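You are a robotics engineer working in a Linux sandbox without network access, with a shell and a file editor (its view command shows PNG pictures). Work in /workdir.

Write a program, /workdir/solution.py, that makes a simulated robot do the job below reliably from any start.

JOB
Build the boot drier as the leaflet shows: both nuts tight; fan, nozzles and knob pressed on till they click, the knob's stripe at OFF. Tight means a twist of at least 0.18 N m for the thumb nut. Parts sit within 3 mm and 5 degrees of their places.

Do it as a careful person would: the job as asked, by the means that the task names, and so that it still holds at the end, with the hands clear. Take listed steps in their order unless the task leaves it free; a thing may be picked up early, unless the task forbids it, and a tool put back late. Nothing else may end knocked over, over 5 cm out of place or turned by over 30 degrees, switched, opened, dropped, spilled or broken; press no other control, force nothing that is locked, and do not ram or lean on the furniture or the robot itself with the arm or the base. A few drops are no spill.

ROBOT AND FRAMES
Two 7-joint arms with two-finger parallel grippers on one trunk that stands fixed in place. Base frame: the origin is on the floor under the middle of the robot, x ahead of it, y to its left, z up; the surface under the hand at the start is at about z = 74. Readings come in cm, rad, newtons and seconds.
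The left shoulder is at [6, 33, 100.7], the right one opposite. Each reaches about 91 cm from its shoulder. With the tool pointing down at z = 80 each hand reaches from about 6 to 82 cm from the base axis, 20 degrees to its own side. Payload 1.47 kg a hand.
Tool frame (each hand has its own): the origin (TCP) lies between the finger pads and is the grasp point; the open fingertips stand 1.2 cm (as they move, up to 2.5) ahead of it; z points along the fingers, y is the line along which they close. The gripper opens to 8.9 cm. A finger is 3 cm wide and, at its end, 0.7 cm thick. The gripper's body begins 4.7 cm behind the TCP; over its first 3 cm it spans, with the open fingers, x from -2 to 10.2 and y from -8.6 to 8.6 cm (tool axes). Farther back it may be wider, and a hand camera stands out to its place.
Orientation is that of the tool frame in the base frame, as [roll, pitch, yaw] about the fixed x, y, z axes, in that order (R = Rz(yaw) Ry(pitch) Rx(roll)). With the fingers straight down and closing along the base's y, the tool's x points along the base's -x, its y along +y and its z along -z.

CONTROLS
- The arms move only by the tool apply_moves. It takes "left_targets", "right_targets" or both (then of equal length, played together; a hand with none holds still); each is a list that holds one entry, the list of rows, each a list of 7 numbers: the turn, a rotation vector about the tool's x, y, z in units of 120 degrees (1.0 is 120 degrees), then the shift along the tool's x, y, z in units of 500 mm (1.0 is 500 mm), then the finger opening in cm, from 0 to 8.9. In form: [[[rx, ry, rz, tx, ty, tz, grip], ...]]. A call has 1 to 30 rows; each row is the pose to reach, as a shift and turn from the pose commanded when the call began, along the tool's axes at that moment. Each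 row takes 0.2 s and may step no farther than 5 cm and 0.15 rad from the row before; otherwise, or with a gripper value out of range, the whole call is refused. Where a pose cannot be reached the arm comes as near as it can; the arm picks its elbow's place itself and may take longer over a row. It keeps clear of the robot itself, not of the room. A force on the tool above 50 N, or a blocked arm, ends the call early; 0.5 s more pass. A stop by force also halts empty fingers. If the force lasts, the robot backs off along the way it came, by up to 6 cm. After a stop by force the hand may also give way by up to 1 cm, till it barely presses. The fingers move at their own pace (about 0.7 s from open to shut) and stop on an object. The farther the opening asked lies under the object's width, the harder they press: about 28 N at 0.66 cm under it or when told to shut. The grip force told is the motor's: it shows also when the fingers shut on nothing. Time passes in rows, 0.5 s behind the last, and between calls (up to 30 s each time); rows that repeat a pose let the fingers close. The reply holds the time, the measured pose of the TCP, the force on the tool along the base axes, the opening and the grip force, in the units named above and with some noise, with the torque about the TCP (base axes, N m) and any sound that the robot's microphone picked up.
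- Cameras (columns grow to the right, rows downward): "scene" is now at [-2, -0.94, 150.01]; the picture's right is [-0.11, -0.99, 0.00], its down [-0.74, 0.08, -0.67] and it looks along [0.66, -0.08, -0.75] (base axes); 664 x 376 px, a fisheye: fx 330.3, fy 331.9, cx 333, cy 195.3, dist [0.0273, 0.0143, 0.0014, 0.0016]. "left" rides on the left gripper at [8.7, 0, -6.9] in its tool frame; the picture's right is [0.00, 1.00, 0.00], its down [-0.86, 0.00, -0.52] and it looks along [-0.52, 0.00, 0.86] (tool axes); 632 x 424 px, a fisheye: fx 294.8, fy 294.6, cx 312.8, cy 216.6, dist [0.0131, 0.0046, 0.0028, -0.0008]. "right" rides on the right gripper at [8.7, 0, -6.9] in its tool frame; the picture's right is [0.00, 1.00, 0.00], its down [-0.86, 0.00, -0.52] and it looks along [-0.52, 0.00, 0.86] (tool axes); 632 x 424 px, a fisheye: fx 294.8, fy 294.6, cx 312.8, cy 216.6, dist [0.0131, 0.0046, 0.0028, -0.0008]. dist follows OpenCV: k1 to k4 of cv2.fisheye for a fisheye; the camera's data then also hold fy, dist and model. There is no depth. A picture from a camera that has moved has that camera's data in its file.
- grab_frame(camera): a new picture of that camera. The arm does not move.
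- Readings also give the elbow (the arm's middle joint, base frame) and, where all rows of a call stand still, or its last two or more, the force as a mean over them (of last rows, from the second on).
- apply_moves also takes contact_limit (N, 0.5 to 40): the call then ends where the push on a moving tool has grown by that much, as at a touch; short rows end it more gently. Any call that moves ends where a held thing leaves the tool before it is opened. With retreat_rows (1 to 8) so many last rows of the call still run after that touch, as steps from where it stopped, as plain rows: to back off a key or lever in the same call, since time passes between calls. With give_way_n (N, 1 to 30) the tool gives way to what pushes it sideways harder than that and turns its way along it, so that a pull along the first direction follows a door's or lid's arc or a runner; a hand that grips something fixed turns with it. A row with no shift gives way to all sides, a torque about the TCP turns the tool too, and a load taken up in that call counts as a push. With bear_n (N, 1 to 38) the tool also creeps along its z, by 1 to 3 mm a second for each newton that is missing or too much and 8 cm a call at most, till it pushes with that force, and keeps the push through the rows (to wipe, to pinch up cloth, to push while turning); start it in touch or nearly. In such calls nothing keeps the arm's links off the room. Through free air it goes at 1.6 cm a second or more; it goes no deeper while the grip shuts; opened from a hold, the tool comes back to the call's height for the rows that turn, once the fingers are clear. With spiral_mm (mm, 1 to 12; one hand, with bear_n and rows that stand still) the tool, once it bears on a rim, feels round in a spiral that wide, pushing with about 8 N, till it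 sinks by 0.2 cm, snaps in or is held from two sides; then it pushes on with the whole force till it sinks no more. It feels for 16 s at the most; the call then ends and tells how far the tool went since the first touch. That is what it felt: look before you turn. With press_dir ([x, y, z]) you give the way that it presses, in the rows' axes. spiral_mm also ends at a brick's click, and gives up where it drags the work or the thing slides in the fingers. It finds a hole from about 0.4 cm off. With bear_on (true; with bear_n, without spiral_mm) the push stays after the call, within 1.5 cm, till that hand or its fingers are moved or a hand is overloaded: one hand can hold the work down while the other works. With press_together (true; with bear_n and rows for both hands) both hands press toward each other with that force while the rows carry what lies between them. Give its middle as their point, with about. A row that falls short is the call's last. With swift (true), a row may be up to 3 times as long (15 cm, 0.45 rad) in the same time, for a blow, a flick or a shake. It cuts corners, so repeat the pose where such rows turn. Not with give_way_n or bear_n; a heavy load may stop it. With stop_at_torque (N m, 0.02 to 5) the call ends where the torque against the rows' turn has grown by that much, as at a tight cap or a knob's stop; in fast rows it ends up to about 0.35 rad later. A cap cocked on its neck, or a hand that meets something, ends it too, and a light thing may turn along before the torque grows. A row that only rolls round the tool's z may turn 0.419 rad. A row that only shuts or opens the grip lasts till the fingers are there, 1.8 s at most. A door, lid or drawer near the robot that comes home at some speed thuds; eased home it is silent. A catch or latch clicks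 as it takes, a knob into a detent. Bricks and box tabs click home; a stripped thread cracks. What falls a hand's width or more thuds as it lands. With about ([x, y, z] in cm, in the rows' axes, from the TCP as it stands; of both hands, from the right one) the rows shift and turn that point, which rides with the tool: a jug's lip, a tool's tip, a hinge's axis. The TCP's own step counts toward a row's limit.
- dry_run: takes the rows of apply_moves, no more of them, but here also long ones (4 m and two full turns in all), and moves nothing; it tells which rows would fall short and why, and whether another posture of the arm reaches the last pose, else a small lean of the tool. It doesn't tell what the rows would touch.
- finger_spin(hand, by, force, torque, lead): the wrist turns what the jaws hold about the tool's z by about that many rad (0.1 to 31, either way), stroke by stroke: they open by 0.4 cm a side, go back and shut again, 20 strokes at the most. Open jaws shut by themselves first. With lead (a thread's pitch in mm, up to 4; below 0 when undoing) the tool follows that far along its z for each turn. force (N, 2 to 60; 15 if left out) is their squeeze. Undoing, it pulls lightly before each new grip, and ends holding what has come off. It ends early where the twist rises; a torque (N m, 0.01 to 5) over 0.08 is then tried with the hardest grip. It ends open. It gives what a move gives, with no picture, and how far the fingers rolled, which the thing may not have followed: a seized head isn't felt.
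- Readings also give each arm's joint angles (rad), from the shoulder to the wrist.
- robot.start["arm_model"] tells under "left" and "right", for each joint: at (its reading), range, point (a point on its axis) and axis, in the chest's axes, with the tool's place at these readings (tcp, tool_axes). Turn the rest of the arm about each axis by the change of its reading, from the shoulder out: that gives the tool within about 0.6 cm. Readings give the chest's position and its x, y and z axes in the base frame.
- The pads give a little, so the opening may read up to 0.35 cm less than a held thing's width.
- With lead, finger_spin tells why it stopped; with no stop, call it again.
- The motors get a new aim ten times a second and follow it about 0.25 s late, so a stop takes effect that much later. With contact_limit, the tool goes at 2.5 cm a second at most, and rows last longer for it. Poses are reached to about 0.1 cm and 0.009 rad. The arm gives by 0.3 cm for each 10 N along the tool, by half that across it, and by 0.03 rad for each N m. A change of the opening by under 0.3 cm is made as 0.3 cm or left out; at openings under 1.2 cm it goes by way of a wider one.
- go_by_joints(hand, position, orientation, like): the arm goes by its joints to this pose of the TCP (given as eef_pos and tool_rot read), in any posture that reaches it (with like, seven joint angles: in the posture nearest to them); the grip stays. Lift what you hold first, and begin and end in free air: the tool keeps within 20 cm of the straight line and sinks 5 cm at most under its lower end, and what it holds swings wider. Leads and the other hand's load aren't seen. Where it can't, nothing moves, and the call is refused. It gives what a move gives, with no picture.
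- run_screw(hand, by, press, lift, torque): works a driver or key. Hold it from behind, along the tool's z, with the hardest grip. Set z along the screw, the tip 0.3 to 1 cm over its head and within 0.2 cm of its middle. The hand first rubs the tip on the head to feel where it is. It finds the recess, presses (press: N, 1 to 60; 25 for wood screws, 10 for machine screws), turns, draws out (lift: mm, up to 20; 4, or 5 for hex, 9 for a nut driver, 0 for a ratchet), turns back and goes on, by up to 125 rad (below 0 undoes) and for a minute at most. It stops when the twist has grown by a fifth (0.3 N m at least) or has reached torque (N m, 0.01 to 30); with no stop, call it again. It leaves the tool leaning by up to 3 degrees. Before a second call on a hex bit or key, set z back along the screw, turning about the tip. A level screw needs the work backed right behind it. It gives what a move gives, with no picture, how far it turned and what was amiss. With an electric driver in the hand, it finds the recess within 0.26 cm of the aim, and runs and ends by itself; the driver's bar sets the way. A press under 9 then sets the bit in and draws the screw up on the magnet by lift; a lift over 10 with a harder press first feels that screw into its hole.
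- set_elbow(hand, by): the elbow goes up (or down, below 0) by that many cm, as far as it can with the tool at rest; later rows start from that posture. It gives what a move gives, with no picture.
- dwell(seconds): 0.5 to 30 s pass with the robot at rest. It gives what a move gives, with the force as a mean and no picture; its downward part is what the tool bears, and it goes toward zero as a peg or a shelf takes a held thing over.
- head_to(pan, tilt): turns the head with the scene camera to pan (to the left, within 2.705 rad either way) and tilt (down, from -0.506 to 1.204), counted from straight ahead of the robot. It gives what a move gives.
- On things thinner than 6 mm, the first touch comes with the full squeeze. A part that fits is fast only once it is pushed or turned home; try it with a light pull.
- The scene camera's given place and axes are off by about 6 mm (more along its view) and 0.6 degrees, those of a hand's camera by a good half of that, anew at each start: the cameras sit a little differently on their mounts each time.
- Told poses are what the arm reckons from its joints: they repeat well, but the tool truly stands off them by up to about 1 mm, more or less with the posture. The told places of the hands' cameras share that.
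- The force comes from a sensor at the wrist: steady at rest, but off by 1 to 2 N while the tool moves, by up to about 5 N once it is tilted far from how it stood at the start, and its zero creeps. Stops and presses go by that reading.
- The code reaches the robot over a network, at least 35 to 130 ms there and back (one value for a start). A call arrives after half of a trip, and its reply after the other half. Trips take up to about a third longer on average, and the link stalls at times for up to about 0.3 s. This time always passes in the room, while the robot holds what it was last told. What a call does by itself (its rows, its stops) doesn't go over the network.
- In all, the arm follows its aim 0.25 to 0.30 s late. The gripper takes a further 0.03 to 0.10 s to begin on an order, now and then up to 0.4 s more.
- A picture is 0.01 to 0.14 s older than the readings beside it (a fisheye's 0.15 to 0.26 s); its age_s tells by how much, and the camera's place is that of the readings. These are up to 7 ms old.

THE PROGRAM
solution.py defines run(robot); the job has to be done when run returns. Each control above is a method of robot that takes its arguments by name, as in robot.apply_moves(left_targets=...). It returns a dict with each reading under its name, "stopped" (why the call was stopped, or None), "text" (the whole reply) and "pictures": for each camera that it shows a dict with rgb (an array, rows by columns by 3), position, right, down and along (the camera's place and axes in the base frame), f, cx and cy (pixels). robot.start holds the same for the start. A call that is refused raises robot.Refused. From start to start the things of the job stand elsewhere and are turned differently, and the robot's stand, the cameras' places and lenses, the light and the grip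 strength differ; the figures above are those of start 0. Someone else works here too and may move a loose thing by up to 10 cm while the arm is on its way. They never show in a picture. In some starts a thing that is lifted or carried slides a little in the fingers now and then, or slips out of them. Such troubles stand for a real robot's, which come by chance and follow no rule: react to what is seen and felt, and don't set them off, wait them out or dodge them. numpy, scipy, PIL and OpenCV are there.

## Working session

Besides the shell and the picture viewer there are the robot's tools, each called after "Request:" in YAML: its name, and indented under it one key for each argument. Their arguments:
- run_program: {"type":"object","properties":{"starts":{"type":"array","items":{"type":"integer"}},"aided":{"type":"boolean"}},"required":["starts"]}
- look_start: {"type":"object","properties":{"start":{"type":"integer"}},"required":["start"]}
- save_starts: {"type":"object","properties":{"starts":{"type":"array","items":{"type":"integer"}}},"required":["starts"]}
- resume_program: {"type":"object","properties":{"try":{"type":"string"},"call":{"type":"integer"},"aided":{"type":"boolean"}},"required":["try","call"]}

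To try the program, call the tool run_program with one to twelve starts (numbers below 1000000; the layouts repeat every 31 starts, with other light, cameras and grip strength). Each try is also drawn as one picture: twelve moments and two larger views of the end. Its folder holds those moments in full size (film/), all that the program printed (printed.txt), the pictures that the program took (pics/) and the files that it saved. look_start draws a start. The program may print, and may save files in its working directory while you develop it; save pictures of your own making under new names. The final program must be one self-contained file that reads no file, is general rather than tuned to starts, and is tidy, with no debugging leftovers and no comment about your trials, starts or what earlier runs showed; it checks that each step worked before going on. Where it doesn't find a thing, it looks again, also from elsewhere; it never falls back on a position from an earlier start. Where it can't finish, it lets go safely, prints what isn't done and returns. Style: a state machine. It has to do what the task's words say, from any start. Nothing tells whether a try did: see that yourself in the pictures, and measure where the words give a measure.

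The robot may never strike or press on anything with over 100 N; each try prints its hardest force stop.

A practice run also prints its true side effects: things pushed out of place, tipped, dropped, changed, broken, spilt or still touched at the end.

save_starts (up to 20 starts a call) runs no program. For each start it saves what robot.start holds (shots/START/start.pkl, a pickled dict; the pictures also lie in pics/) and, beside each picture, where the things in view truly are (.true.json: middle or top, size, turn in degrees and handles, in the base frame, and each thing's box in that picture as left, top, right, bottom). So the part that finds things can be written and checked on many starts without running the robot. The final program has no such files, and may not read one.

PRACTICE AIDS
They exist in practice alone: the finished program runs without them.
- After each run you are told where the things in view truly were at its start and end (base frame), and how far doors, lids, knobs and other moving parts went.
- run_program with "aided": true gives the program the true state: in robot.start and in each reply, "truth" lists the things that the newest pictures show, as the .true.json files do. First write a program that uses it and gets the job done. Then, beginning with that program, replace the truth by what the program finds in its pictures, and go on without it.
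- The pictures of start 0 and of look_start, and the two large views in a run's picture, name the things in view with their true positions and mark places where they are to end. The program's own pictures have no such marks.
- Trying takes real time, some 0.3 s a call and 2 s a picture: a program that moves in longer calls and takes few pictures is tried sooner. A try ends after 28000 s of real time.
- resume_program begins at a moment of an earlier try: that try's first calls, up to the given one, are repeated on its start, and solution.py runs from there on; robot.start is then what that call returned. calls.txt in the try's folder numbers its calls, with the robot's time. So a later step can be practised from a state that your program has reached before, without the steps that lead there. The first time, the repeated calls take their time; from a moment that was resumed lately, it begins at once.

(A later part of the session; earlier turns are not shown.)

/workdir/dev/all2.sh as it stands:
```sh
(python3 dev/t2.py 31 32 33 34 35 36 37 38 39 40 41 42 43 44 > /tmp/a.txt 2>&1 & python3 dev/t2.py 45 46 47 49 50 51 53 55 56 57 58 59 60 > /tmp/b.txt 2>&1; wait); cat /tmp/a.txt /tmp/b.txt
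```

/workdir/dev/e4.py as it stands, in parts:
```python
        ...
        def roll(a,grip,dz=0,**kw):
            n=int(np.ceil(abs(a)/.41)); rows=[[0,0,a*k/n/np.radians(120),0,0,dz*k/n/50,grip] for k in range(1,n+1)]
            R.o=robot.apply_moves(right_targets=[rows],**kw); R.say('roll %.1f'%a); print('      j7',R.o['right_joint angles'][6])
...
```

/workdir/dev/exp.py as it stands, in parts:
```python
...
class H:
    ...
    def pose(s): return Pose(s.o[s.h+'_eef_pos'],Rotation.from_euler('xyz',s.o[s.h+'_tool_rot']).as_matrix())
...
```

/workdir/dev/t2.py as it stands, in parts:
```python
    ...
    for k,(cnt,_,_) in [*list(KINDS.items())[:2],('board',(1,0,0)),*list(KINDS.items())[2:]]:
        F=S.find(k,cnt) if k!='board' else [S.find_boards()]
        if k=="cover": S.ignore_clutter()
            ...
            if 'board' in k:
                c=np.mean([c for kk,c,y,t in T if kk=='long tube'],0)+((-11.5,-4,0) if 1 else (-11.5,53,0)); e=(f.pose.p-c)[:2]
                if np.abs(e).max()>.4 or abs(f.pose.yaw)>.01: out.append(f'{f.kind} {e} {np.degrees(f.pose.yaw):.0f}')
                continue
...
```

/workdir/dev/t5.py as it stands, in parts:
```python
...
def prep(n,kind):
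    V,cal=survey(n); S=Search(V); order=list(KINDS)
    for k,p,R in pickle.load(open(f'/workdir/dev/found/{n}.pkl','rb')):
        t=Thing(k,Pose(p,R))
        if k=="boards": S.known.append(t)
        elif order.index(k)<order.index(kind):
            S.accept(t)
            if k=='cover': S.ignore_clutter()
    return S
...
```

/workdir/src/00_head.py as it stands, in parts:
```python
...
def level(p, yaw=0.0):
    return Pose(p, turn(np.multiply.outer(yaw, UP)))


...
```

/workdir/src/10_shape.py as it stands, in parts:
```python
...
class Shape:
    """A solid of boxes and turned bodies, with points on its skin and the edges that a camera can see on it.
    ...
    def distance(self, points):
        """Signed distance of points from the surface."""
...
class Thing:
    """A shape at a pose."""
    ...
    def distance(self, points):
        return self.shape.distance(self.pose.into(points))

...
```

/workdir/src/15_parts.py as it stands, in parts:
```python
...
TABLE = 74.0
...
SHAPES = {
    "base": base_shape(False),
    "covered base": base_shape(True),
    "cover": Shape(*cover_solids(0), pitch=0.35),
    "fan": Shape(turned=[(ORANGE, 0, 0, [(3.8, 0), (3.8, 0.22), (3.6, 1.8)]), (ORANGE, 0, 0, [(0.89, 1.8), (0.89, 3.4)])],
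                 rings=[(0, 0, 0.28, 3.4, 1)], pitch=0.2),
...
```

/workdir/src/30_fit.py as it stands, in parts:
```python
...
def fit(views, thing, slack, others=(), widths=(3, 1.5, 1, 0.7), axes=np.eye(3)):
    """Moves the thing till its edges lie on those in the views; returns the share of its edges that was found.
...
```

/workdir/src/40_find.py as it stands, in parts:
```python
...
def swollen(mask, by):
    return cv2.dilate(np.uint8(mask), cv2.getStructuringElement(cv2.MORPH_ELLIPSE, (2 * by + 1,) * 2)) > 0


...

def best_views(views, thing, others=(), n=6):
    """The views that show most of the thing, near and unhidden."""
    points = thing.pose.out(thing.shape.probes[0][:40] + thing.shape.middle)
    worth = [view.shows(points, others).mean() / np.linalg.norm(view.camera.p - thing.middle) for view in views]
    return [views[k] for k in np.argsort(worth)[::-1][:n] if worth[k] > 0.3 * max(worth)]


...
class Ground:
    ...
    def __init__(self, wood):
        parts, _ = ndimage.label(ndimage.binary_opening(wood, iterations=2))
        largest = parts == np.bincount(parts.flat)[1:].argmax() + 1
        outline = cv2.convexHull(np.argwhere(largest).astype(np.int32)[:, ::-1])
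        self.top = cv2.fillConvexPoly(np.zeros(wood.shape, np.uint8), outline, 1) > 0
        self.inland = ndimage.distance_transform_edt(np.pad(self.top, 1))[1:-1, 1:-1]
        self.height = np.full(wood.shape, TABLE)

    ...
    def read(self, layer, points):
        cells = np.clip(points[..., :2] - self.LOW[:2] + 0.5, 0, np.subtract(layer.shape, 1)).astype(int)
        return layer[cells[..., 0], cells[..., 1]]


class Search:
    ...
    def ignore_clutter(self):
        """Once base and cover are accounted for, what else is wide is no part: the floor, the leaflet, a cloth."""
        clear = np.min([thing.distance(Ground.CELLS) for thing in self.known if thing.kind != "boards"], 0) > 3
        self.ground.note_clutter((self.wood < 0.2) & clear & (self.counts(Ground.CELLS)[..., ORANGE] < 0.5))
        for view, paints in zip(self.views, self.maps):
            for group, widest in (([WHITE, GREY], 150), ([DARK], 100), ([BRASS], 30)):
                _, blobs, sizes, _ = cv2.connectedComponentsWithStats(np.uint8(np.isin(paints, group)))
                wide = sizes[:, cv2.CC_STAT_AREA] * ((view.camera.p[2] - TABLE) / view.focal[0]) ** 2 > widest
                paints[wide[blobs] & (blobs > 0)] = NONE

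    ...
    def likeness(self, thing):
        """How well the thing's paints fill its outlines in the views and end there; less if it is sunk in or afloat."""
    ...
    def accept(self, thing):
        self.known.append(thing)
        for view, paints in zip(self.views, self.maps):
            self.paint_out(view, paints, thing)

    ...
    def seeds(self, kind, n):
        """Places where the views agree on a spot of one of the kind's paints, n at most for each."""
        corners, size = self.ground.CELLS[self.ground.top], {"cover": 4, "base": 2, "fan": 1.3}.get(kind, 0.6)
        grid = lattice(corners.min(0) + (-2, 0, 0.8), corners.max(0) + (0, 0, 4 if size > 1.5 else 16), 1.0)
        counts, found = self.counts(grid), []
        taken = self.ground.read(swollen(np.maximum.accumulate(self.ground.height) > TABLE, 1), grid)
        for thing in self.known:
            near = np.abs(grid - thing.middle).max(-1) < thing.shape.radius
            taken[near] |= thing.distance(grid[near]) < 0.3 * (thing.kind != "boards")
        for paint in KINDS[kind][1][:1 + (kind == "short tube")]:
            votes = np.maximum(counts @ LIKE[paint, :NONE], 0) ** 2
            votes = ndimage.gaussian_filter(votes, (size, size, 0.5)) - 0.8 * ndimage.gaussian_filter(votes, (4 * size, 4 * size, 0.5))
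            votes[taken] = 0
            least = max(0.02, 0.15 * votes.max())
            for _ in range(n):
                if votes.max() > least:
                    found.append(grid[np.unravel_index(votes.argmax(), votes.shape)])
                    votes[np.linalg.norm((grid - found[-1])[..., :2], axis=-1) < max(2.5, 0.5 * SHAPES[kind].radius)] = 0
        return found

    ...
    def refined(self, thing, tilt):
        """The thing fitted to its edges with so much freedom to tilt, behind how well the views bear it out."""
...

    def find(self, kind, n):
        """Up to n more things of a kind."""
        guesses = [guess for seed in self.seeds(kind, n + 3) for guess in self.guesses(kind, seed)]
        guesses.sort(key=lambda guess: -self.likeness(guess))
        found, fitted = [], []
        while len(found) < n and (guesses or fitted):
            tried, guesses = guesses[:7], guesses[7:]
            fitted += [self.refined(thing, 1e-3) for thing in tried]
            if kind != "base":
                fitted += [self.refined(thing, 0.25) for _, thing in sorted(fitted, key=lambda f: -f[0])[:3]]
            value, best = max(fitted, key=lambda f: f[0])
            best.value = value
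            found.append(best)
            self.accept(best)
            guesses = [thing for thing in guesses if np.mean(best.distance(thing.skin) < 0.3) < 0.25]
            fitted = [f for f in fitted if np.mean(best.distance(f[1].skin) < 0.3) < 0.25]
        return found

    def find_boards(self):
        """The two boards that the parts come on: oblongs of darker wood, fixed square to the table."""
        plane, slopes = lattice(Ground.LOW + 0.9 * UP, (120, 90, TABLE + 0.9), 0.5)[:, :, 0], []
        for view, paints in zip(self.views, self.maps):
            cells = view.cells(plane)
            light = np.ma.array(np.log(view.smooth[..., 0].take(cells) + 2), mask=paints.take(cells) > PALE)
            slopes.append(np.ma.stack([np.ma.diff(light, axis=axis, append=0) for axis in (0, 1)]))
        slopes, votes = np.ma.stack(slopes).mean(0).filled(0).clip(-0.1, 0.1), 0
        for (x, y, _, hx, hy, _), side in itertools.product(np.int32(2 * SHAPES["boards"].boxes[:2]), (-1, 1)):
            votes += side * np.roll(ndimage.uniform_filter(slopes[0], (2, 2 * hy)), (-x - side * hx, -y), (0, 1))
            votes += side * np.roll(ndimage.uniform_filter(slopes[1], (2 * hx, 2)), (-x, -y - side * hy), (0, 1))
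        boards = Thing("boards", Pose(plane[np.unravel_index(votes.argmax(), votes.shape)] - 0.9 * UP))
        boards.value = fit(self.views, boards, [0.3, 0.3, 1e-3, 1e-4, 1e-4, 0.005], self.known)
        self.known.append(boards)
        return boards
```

View /workdir/pics/a.png

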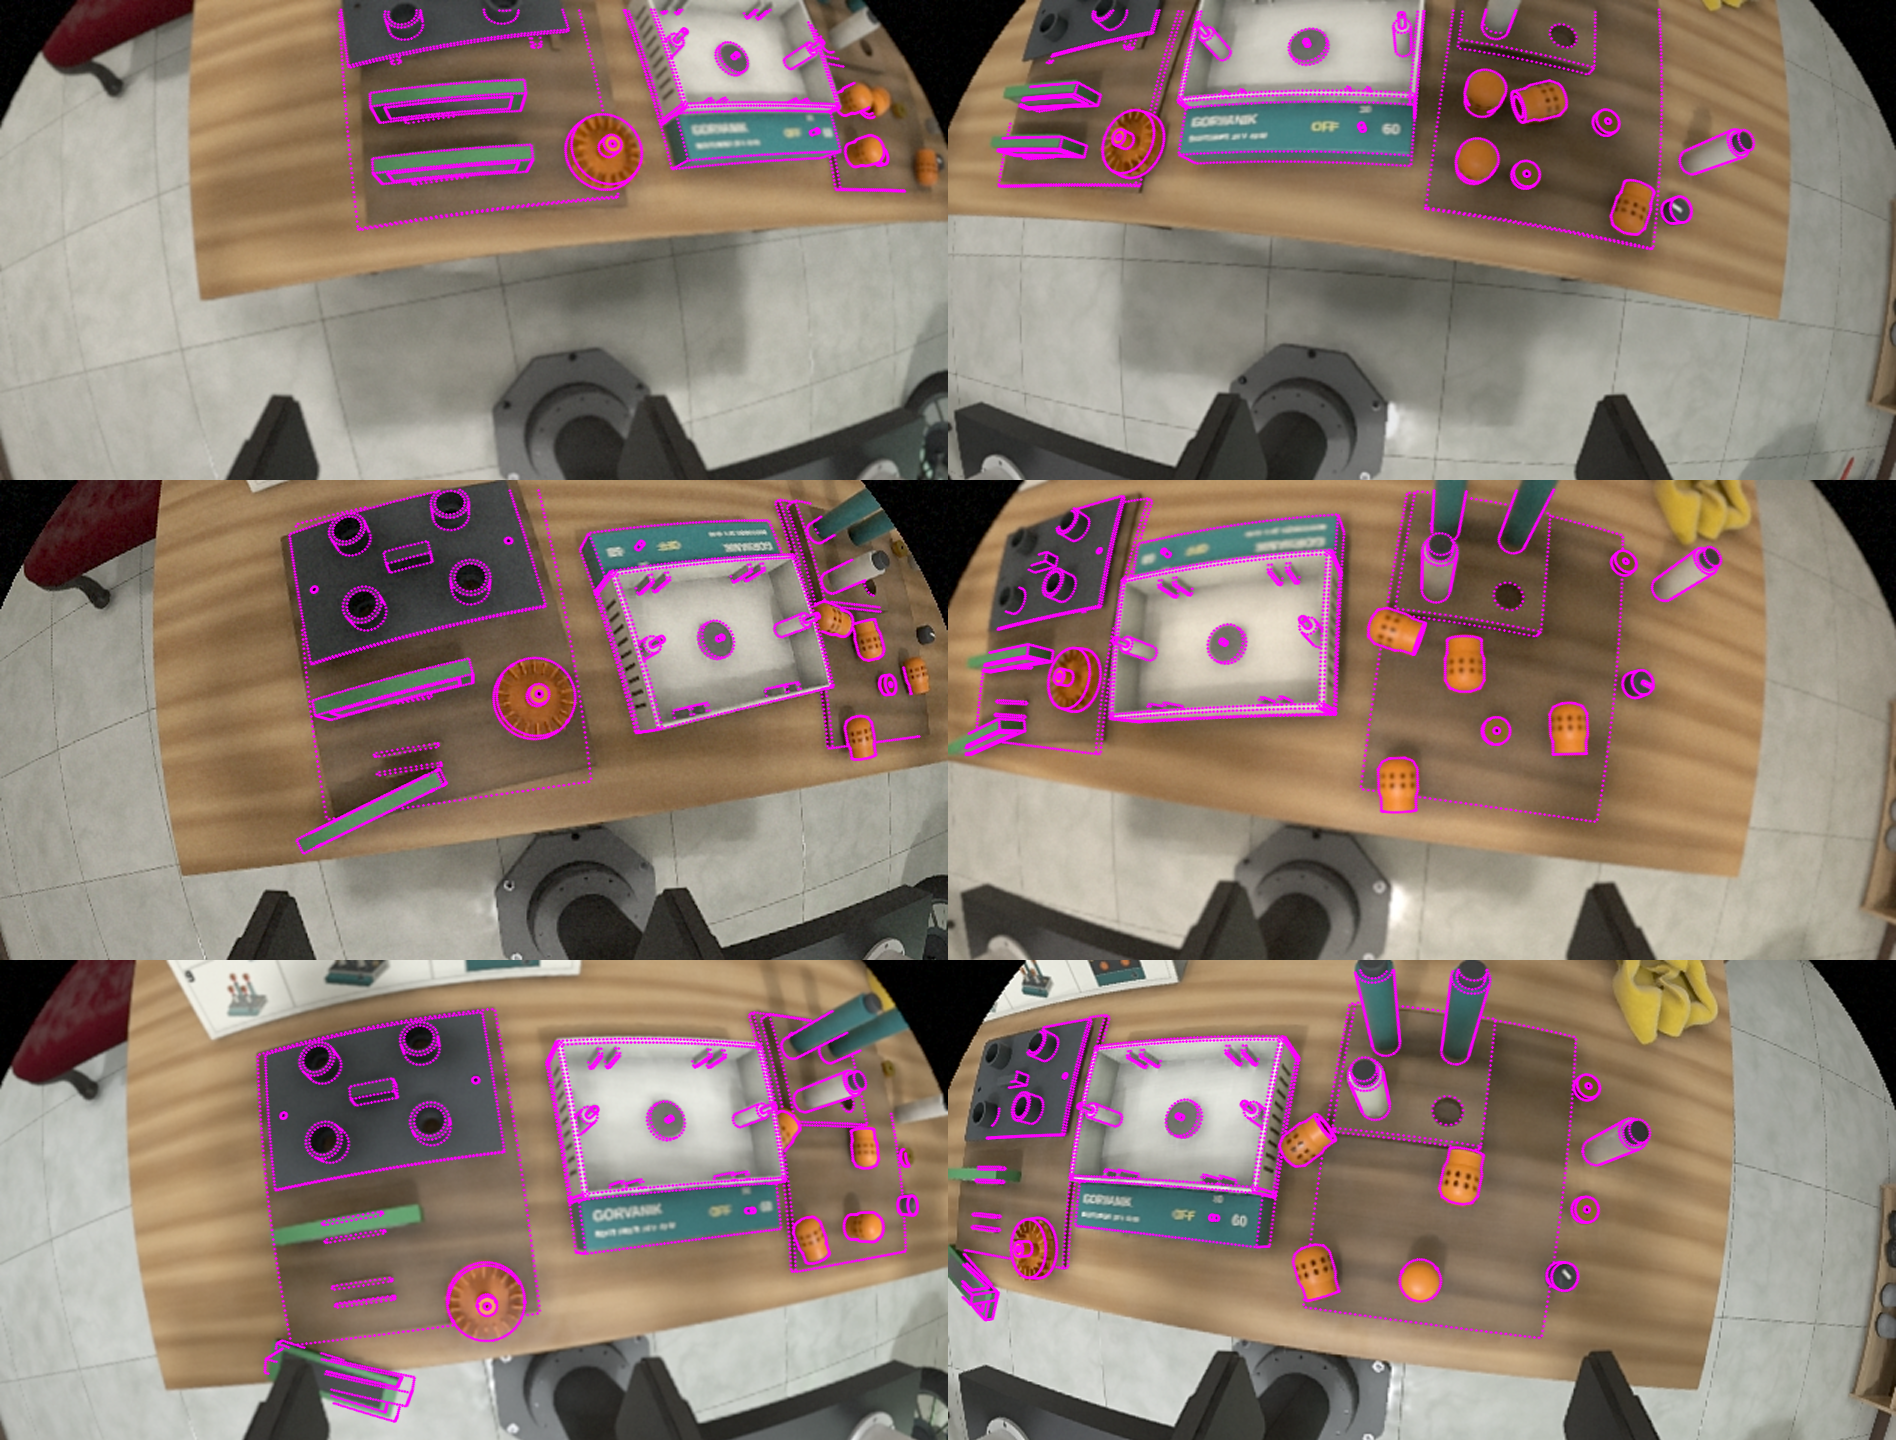

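```bash
cd /workdir && cat > dev/t7.py <<'EOF'
exec(open('/workdir/dev/t5.py').read().split('rows=[]')[0])
ims=[]
for n in (39,58,41,31,57,43,46,51):
    S=prep(n,'long tube'); g=S.ground
    im=np.stack([g.top*120,np.clip(S.wood*200,0,255),(g.height-74)*6+(g.height>74)*70],-1).astype(np.uint8)
    ims.append(cv2.resize(im[::-1,::-1],None,fx=2.5,fy=2.5,interpolation=cv2.INTER_NEAREST))
cv2.imwrite('pics/a.png',np.vstack([np.hstack(ims[:4]),np.hstack(ims[4:])]))
EOF
python3 dev/t7.py
```

```text
(no output)
```

View /workdir/pics/a.png

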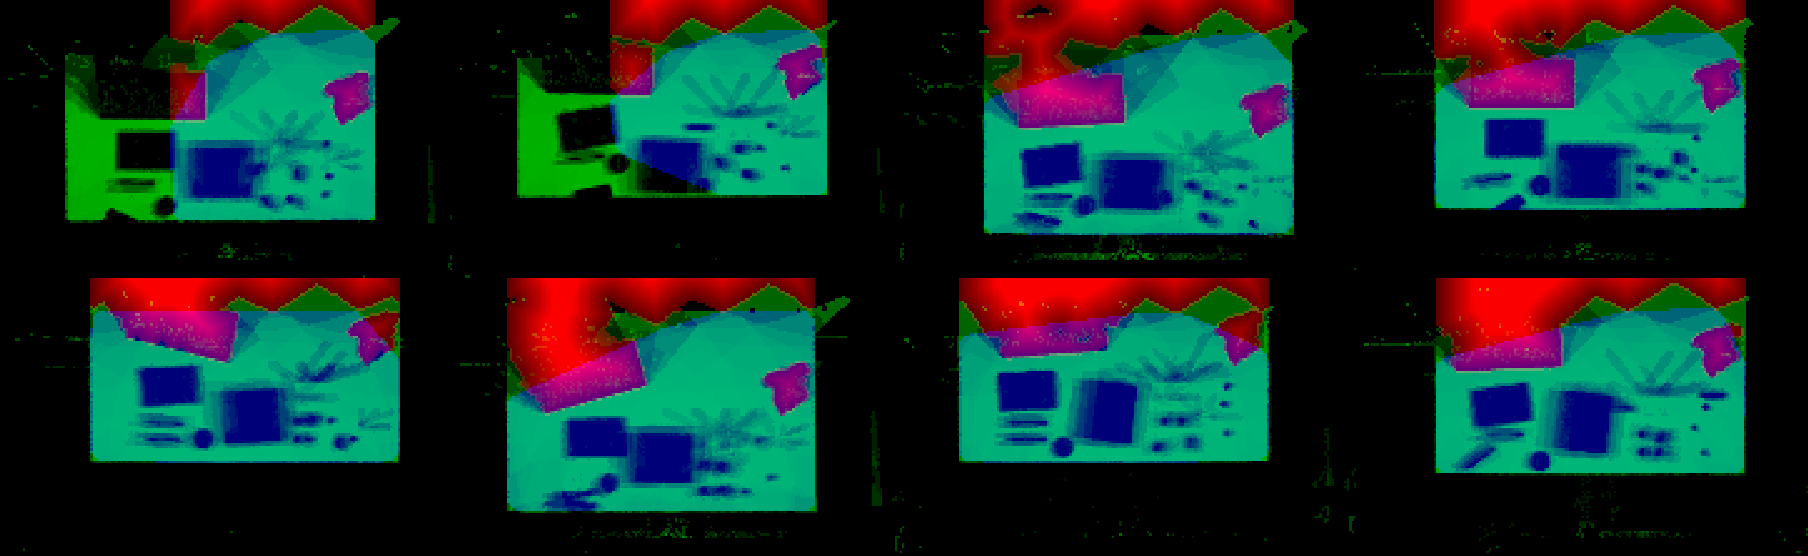

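```bash
cd /workdir && python3 - <<'EOF'
s=open('/workdir/src/15_parts.py').read()
a=s.index('    "boards"')
s=s[:a]+'''    "tube board": Shape([(WOOD, 0, 0, 16, 12, 0, 0.9), (WOOD, 8.3, 4, 6.8, 7, 0.9, 2.7)],
                        rings=[(x, y, 1.45, 2.7, 1) for x in (4.5, 11.5) for y in (0.5, 7.5)], pitch=0.5),
    "cover board": Shape([(WOOD, 0, 0, 16, 13, 0, 0.9)] + [(WOOD, 7.5, y, 6.5, 0.45, 0.9, 1.7) for y in (-7.3, 7.3)]
                         + [(WOOD, x + d, 4, 0.15, 3, 0.9, 1.9) for x in (-5, -11.5) for d in (-0.9, 0.9)], pitch=0.5),
}
BOARDS = {"tube board": 0, "cover board": 57}  # about how far to the left of the tube board each one lies


'''
open('/workdir/src/15_parts.py','w').write(s)
s=open('/workdir/src/40_find.py').read()
s=s.replace('thing.kind != "boards"',"thing.kind not in BOARDS")
a=s.index('        for (x, y, _, hx, hy, _), side')
s=s[:a]+'''        for (kind, y), side in itertools.product(BOARDS.items(), (-1, 1)):
            hx, hy = np.int32(2 * SHAPES[kind].boxes[0, 3:5])
            votes += side * np.roll(ndimage.uniform_filter(slopes[0], (3, 2 * hy)), (-side * hx, -2 * y), (0, 1))
            votes += side * np.roll(ndimage.uniform_filter(slopes[1], (2 * hx, 3)), -2 * y - side * hy, 1)
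        place, found = plane[np.unravel_index(votes.argmax(), votes.shape)], []
        for kind, y in BOARDS.items():
            tried = [Thing(kind, level(place + (0, y + shift, -0.9), yaw)) for shift in (-1, 1) for yaw in (-0.06, 0, 0.06)]
            views = best_views(self.views, tried[0], self.known, 4)
            values = [fit(views, board, [1, 1, 1e-3, 1e-4, 1e-4, 0.05], self.known, (5, 3, 2, 1)) for board in tried]
            found.append(tried[np.argmax(values)])
            found[-1].value = max(values)
        self.known += found
        return found


'''
s=s.replace("""        largest = parts == np.bincount(parts.flat)[1:].argmax() + 1
        outline = cv2.convexHull(np.argwhere(largest).astype(np.int32)[:, ::-1])""","""        large = (parts > 0) & (np.bincount(parts.flat)[parts] > 200)
        outline = cv2.convexHull(np.argwhere(large).astype(np.int32)[:, ::-1])""")
s=s.replace("""        taken = self.ground.read(swollen(np.maximum.accumulate(self.ground.height) > TABLE, 1), grid)
""","""        taken = self.ground.read(swollen(np.maximum.accumulate(self.ground.height) > TABLE, 1) | ~swollen(self.ground.top, 1), grid)
""")
a=s.index('    def find(self'); b=s.index('    def find_boards')
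s=s[:a]+'''    def find(self, kind, n):
        """Up to n more things of a kind."""
        guesses = [(self.likeness(guess), guess) for seed in self.seeds(kind, n + 3) for guess in self.guesses(kind, seed)]
        guesses.sort(key=lambda guess: guess[0])
        found, fitted, tried = [], [], []
        while len(found) < n and (guesses or fitted):
            while guesses and guesses[-1][0] > max([0.12] + [0.85 * value for value, _ in fitted]):
                thing = guesses.pop()[1]
                if not any(alike(thing, other) for other in tried):
                    tried.append(thing)
                    fitted += [self.refined(thing, 1e-3)] + [self.refined(thing, 0.25)] * (kind != "base")
            value, best = max(fitted, key=lambda f: f[0], default=(0, None))
            if value < 0.15:
                break
            best.value = value
            found.append(best)
            self.accept(best)
            guesses, fitted = ([f for f in listed if np.mean(best.distance(f[1].skin) < 0.3) < 0.25] for listed in (guesses, fitted))
        return found

'''+s[b:]
s=s.replace("def best_views",'''def alike(a, b, within=0.6):
    """Whether two things of a kind lie the same way in the same place."""
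    same_end = a.kind == "filter" or a.pose.z @ b.pose.z > 0.9
    return same_end and max(a.distance(b.skin).max(), b.distance(a.skin).max()) < within


def best_views''')
open('/workdir/src/40_find.py','w').write(s)
s=open('dev/t2.py').read()
s=s.replace("[S.find_boards()]","S.find_boards()").replace("(-11.5,-4,0) if 1 else","(-11.5,-4,0) if f.kind=='tube board' else").replace("max()>.4 or abs(f.pose.yaw)>.01","max()>2.2 or abs(f.pose.yaw)>.1")
open('dev/t2.py','w').write(s)
EOF
sed -i 's/if k=="boards"/if k in BOARDS/' dev/t5.py; sh dev/all2.sh
```

```text
Still running in the background as job /tmp/bash_jobs.1000/3449dc950a45 (pid 3615).
```

```bash
cd /workdir && cat dev/e4.py dev/e5.py; cut -c1-330 runs/009_start11/printed.txt | grep -v -e exact -e inhand -e '^host' | head -60
```

```text
def show(R,word):
    R.look(); print([(t['centre'],t['yaw'],t['tilt']) for t in R.truth if word in t['name'] or 'base' in t['name']])
def drier():
    c=RIM
    return Shape([("white", 0, 0, 11.5, 7.5, 0, RIM), ("teal", 0, -10, 11.5, 2.5, 0, 3.85),("dark", 0, 0, 11.5, 7.5, c, c+0.45), ("mark", 0, 0, 2.1, 0.65, c+0.45, c+2.55)],
      [("mark", *at, [(1.78, c+0.45), (1.78, c+2.9)]) for at in BACK_SOCKETS + FRONT_SOCKETS]+[("mark", *TIMER, [(0.26, 3.85), (0.26, 4.9)])]+[("mark", *at, [(0.28, c+.45), (0.28, 7.6)]) for at in STUDS],
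      [(*at, 1.41, c+2.9, 1) for at in BACK_SOCKETS + FRONT_SOCKETS],pitch=.3)
def run(robot):
    L,R=H(robot,'left'),H(robot,'right')
    R.go(lookat([55,-28,75],38,0,15)); R.look(); T=R.truth
    base=Thing('base',level([54.3,2.2,74],np.radians(-89.3)),drier())
    R.calibrate(base)
    nut=[n for n in truth(T,'nut') if n.pose.p[2]<76][0]
    R.pick(nut,74+.55,0,2.5,pre=3.6)
    seat=R.place(nut,base,Pose([*STUDS[0],RIM+.45]),0,1.55,hover=1.5)
    R.move(seat.shifted(0.3*UP),contact_limit=2,step=.1,tag='touch')
    if R.pose.p[2]-seat.p[2]>1.1: R.still(2,bear_n=6,spiral_mm=3,tag='spiral')
    show(R,'nut')
    if R.pose.p[2]-seat.p[2]<1.1:
        t=time.time(); P=R.aim; z=0
        j7=R.o['right_joint angles'][6]; print([l for l in R.o['text'].split('\n') if 'allow' in l],j7)
        def roll(a,grip,dz=0,**kw):
            n=int(np.ceil(abs(a)/.41)); rows=[[0,0,a*k/n/np.radians(120),0,0,dz*k/n/50,grip] for k in range(1,n+1)]
            R.o=robot.apply_moves(right_targets=[rows],**kw); R.say('roll %.1f'%a); print('      j7',R.o['right_joint angles'][6])
        a=2.6-j7
        for k in range(8):
            R.still(grip=2.3); roll(a,2.3,dz=a/62.8,stop_at_torque=.1); stop=R.o['stopped']
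            R.still(grip=3.3)
            if stop: break
            a=5.2; roll(-a,3.3)
        print('wall',time.time()-t); show(R,'nut')
        R.o=robot.finger_spin(hand='right',by=6,force=15,torque=0.25,lead=1.0); R.aim=R.pose; R.say('spin'); R.grip=R.w
    R.leave(4); show(R,'nut')
    knob=truth(T,'knob')[0]
    R.pick(knob,74.9+.9,np.degrees(knob.pose.yaw)+90,2.65,pre=4)
    seat=R.place(knob,base,Pose([*TIMER,3.9]),0,1.2,hover=1.5)
    R.move(seat.shifted(-0.3*UP),contact_limit=3,step=.1,tag='touch')
    for f in(8,16,25): R.still(3,bear_n=f,tag='bear %d'%f)
    show(R,'knob')
    R.leave(4); show(R,'knob')
    placed=[]
    for kind,socks,ln in(('long tube',BACK_SOCKETS,15.2),('short tube',FRONT_SOCKETS,10.2)):
        for tube,at in zip(truth(T,kind),socks):
            R.pick(tube,74.9+ln-4.5,0 if kind=='long tube' or tube.pose.p[1]>-30 else -45,2.75,pre=4.5)
            seat=R.place(tube,base,Pose([*at,RIM+.45]),0 if kind=='long tube' else 180,2.5,hover=1.5,others=placed)
            R.move(seat.shifted(-0.3*UP),contact_limit=4,step=.2,tag='touch')
            if R.pose.p[2]-seat.p[2]>2: R.still(2,bear_n=10,spiral_mm=3,tag='spiral')
            for f in(10,20): R.still(3,bear_n=f,tag='bear %d'%f)
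            R.leave(4.5); show(R,kind[:4]); tube.pose=base.pose@Pose([*at,RIM+.45]); placed.append(tube)
    R.go(Pose([50,-30,110],down(0)))
def show(R,word):
    R.look(); print([(t['centre'],t['yaw'],t['tilt']) for t in R.truth if word in t['name'] or 'base' in t['name']])
def drier():
    c=RIM
    return Shape([("white", 0, 0, 11.5, 7.5, 0, RIM), ("teal", 0, -10, 11.5, 2.5, 0, 3.85),("dark", 0, 0, 11.5, 7.5, c, c+0.45), ("mark", 0, 0, 2.1, 0.65, c+0.45, c+2.55)],
      [("mark", *at, [(1.78, c+0.45), (1.78, c+2.9)]) for at in BACK_SOCKETS + FRONT_SOCKETS]+[("mark", *TIMER, [(0.26, 3.85), (0.26, 4.9)])]+[("mark", *at, [(0.28, c+.45), (0.28, 7.6)]) for at in STUDS],
      [(*at, 1.41, c+2.9, 1) for at in BACK_SOCKETS + FRONT_SOCKETS],pitch=.3)

def press(R,tag,seat,n=25):
    d=(R.aim.R.T@-UP).tolist()
    R.move(seat.shifted(-0.2*UP),contact_limit=3,step=.1,tag='touch'); print('   above seat',R.pose.p[2]-seat.p[2])
    R.still(2,bear_n=n,spiral_mm=4,press_dir=d,tag='spiral'); print('   above seat',R.pose.p[2]-seat.p[2])
def run(robot):
    L,R=H(robot,'left'),H(robot,'right'); R.mount=Pose([-0.43561835970014606, -0.004033568880593513, 0.11287910913163543],turn([-0.007249250973921315, 0.012176789167362917, 0.002446202454834332]))
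    base=Thing('base',level([54.2,2.2,74],np.radians(-89.7)),drier())
    R.still(2,bear_n=25,spiral_mm=4,tag='spiral'); show(R,'knob')
    R.still(3,bear_n=33,tag='bear'); show(R,'knob')
    R.leave(4); show(R,'knob')
    R.go(lookat([55,-28,75],38,0,15)); R.look(); T=R.truth
    placed=[]
    for kind,socks,ln in(('long tube',BACK_SOCKETS,15.2),('short tube',FRONT_SOCKETS,10.2)):
        for tube,at in zip(truth(T,kind),socks[1:]):
            R.pick(tube,74.9+ln-4.5,0,2.75,pre=4.5)
            seat=R.place(tube,base,Pose([*at,RIM+.45]),0 if kind=='long tube' else 180,2.5,hover=1.5,others=placed)
            R.move(seat.shifted(-0.3*UP),contact_limit=4,step=.2,tag='touch')
            if R.pose.p[2]-seat.p[2]>2: R.still(2,bear_n=10,spiral_mm=3,tag='spiral')
            R.leave(4.5); tube.pose=base.pose@Pose([*at,RIM+.45]); placed.append(tube)
    N=truth(T,'nozzle')
    def put(n,tube,Rr,ln):
        def tool(g):
            Q=turn_onto(Rr@R.rel.z,UP)@Rr; return Pose(tube.pose.out([0,0,ln-1.2])-Q@R.rel.p+UP*g,Q)
        T0=tool(3); R.go(Pose([*T0.p[:2],108],T0.R)); R.move(T0)
        for k in range(2):
            v=R.look(); R.inhand(n,v); p0=tube.pose.p
            print('tube','%.2f'%fit([v],tube,[.2,.2,.02,.001,.001,.001],[n]),tube.pose.p-p0); R.exact(tool(1.5))
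        press(R,'n',tool(0)); show(R,'nozzle'); R.still(grip=5,tag='open'); R.move(R.pose@Pose([0,0,-5])); R.move(R.aim.shifted(8*UP)); show(R,'nozzle')
    n=[n for n in N if abs(n.middle[1]+25)<.5][0]; n.pose=level([48,-25,74.9])
    R.pick(n,74.9+1.6,0,3.6,pre=5); put(n,placed[1],down(180),10.2)
    c=np.array([41.9,-23.2,76.7]); R.go(lookat(c,22,0,0)); v=R.look(); best=[]
    for a in np.radians(np.arange(0,360,15)):
        a=np.array([np.cos(a),np.sin(a),0]); t=Thing('nozzle',Pose(c-2.4*a,turn_onto(UP,a))); best.append((fit([v],t,[.2,.2,.02,.01,.01,.1]),t))
    best.sort(key=lambda b:-b[0]); n=best[0][1]; print([(round(b[0],2),b[1].pose.z) for b in best[:6]])
    a=unit(n.pose.z*[1,1,0]); t=np.radians(25); z=-np.cos(t)*UP-np.sin(t)*a; y=unit(np.cross(UP,a)); x=np.cross(y,z)
    if x[2]<0: x,y=-x,-y
    tip=n.pose.out([0,0,2.6]); tip[2]=74.9+.25+1.5*np.sin(t); G=Pose(tip-z*tip_ahead(3.6),np.stack([x,y,z],1))
    R.still(grip=5); R.go(Pose(G.p-z*5+UP*8,G.R)); R.move(G@Pose([0,0,-5])); R.move(G); R.still(grip=0,tag='shut'); R.rel=R.pose.inverse()@n.pose
    R.move(G.shifted(UP*25),tag='lift')
    Q=turn_onto(n.pose.z,UP)@G.R; Q=turn(UP*(np.radians(75)-np.arctan2(Q[1,2],Q[0,2])))@Q; print('tool z',Q[:,2],'x',Q[:,0])
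    put(n,placed[0],Q,15.2)
    R.go(Pose([50,-30,115],down(0))); 
    h=base.pose.out([0,0,RIM+.45+.8+tip_ahead(1.3)]); G=Pose(h,down(180))
    R.go(Pose([*h[:2],112],G.R)); R.still(grip=3); R.look()
    R.go(Pose([50,-30,115],down(0)))
calib 0.6308202472195067 [54.19  2.28 74.  ] -89.86944497779383 [-0.43561835970014606, -0.004033568880593513, 0.11287910913163543] [-0.007249250973921315, 0.012176789167362917, 0.002446202454834332]
seen nut 0.6704550772213127 [ 53.49 -42.24  73.95] -88.99979515321745
   shut time 390.8|p [53.43, -42.26, 77.05]|F [0.3, -0.1, -0.1]|mean force [0.29, -0.06, -0.1]|M [0.04, 0.05, 0.0]|w 2.6|g 27.4
   lift time 392.1|p [53.47, -42.21, 80.0]|F [0.3, -0.1, -1.1]|M [0.02, 0.05, 0.0]|w 2.6|g 27.9
seat [53.89 12.06 83.1 ]
   touch time 402.0|p [53.9, 12.04, 84.61]|F [-0.4, -0.1, 0.0]|M [0.01, 0.01, -0.01]|w 2.6|g 27.5|stopped in row 5 (right hand) TOUCH
   spiral time 405.1|p [53.84, 11.98, 83.74]|F [0.1, 0.5, 0.2]|mean force [-1.79, -1.21, 3.42]|M [-0.01, 0.06, -0.01]|w 2.6|g 28.1|the right tool went since the first touch [-0.04, -0.06, -0.86]|stopped in row 2 (right hand) it sank and bears again, or is held from two sides; the commanded pose is now the measured one
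[([51.8, 2.1, 77.8], -89.0, 0), ([54.4, -7.7, 80.8], -27.0, 0), ([54.1, 11.9, 81.4], -89.0, 0)]
["right joints allow a turn about the tool's z of: [2.618, -4.189]"] 0.787
   roll 1.8 time 408.7|p [54.0, 12.15, 83.77]|F [5.2, 4.9, -3.1]|M [0.13, 0.02, 0.02]|w 2.65|g 17.5
      j7 2.452
   roll -5.2 time 413.4|p [53.88, 12.04, 83.71]|F [0.1, -0.1, 0.0]|M [0.01, 0.01, -0.01]|w 3.32|g 0.1
      j7 -2.339
   roll 5.2 time 418.5|p [53.97, 11.99, 83.62]|F [2.8, 1.7, -0.3]|M [0.02, 0.05, -0.03]|w 2.52|g 16.6
      j7 2.466
   roll -5.2 time 422.8|p [53.9, 12.04, 83.63]|F [0.0, 0.1, -0.4]|M [-0.01, 0.0, -0.01]|w 3.32|g 0.0
      j7 -2.334
   roll 5.2 time 428.1|p [53.9, 11.87, 83.49]|F [0.7, -1.6, -0.4]|M [-0.09, 0.15, -0.02]|w 2.48|g 16.7
      j7 2.463
   roll -5.2 time 432.4|p [53.87, 11.95, 83.55]|F [0.0, 0.0, -0.7]|M [-0.01, 0.0, -0.02]|w 3.32|g 0.0
      j7 -2.332
   roll 5.2 time 436.9|p [53.94, 11.96, 83.45]|F [0.7, -1.9, -0.1]|M [-0.02, 0.05, 0.01]|w 2.48|g 16.9
      j7 2.47
   roll -5.2 time 441.2|p [53.87, 11.95, 83.49]|F [-0.1, 0.1, -0.7]|M [0.0, -0.02, -0.01]|w 3.32|g 0.1
      j7 -2.33
   roll 5.2 time 446.7|p [53.95, 11.99, 83.37]|F [3.5, 2.3, -0.4]|M [-0.01, 0.05, 0.01]|w 2.48|g 16.8
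      j7 2.466
   roll -5.2 time 451.1|p [53.9, 11.97, 83.42]|F [0.4, 0.1, -0.6]|M [-0.01, 0.06, -0.01]|w 3.32|g 0.1
      j7 -2.332
   roll 5.2 time 456.4|p [53.93, 11.98, 83.31]|F [3.3, 1.7, -0.4]|M [-0.01, 0.05, 0.02]|w 2.48|g 16.2
      j7 2.47
   roll -5.2 time 460.7|p [53.94, 11.93, 83.29]|F [0.2, 0.1, -0.5]|M [-0.03, 0.02, 0.0]|w 3.32|g 0.0
      j7 -2.323
   roll 5.2 time 465.2|p [53.96, 11.98, 83.2]|F [0.7, -0.3, -0.2]|M [0.07, 0.04, 0.01]|w 2.48|g 16.8
      j7 2.468
   roll -5.2 time 469.5|p [53.95, 11.97, 83.21]|F [0.4, -0.2, -0.9]|M [0.03, 0.07, -0.02]|w 3.32|g 0.1
      j7 -2.327
   roll 5.2 time 475.6|p [53.95, 11.99, 83.11]|F [3.5, 1.8, -0.5]|M [0.09, 0.23, 0.01]|w 2.48|g 16.4
      j7 2.468
   roll -5.2 time 479.9|p [53.95, 11.94, 83.19]|F [0.3, 0.0, -0.6]|M [-0.01, 0.03, -0.01]|w 3.32|g 0.0
      j7 -2.325
wall 158.62263703346252
[([51.7, 2.1, 77.8], -89.0, 0), ([54.4, -7.7, 80.8], -26.0, 0), ([54.0, 11.9, 80.9], -68.0, 0)]
   spin time 495.4|p [53.93, 11.95, 83.11]|F [0.4, -0.1, -0.2]|mean force [0.37, 0.0, -0.21]|M [0.02, 0.06, 0.0]|w 3.89|g 0.1|fingers rolled 1.169|strokes 2|stopped the twist at the wrist rose to the torque asked for
   open time 496.2|p [53.93, 11.95, 83.12]|F [0.4, -0.1, -0.3]|mean force [0.35, -0.05, -0.25]|M [0.01, 0.07, -0.01]|w 3.89|g 0.1
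[([51.7, 2.1, 77.8], -89.0, 0), ([54.4, -7.7, 80.8], -26.0, 0), ([54.0, 11.9, 80.8], -113.0, 0)]
seen knob 0.7360980209548338 [ 54.69 -33.06  74.89] -94.49505277689002
   shut time 506.9|p [54.66, -33.04, 78.26]|F [0.5, 0.0, -0.1]|mean force [0.41, -0.11, -0.15]|M [0.02, 0.09, -0.02]|w 2.79|g 27.9
   lift time 508.2|p [54.67, -33.06, 81.26]|F [0.2, -0.2, -0.5]|M [0.03, 0.03, -0.01]|w 2.79|g 27.5
seat [44.23 -4.83 81.42]
   touch time 519.7|p [44.27, -4.77, 82.25]|F [0.6, -0.2, -0.3]|M [0.03, 0.1, -0.01]|w 2.79|g 27.9|stopped in row 10 (right hand) TOUCH
   bear 8 time 521.0|p [44.26, -4.77, 82.24]|F [-1.4, -2.3, 9.3]|mean force [-0.82, -1.88, 7.29]|M [-0.08, 0.16, -0.02]|w 2.79|g 28.0
   bear 16 time 522.2|p [44.34, -4.69, 82.26]|F [-3.6, -4.0, 16.9]|mean force [-3.1, -3.6, 15.2]|M [-0.16, 0.23, -0.03]|w 2.79|g 28.1
   bear 25 time 523.5|p [44.39, -4.66, 82.23]|F [-6.0, -5.2, 26.1]|mean force [-5.46, -4.81, 23.51]|M [-0.26, 0.34, -0.04]|w 2.79|g 28.3
[([51.7, 2.1, 77.8], -89.0, 0), ([44.4, -4.7, 79.9], -90.0, 2)]
   open time 525.2|p [44.38, -4.66, 82.22]|F [0.4, -0.3, -0.2]|mean force [0.43, -0.34, 0.09]|M [0.05, 0.07, -0.01]|w 3.97|g 0.1
[([51.7, 2.1, 77.8], -89.0, 0), ([44.8, -4.4, 79.6], -79.0, 33)]
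seen long tube 0.5243150742868349 [ 63.85 -18.49  74.9 ] -89.99462887009174
   shut time 534.1|p [63.89, -18.52, 88.06]|F [0.0, -0.1, -0.3]|mean force [0.19, -0.2, -0.34]|M [0.0, 0.01, -0.01]|w 2.79|g 27.5
   lift time 535.7|p [63.86, -18.51, 93.12]|F [0.3, -0.3, -1.1]|M [0.05, 0.06, 0.0]|w 2.79|g 27.9
```

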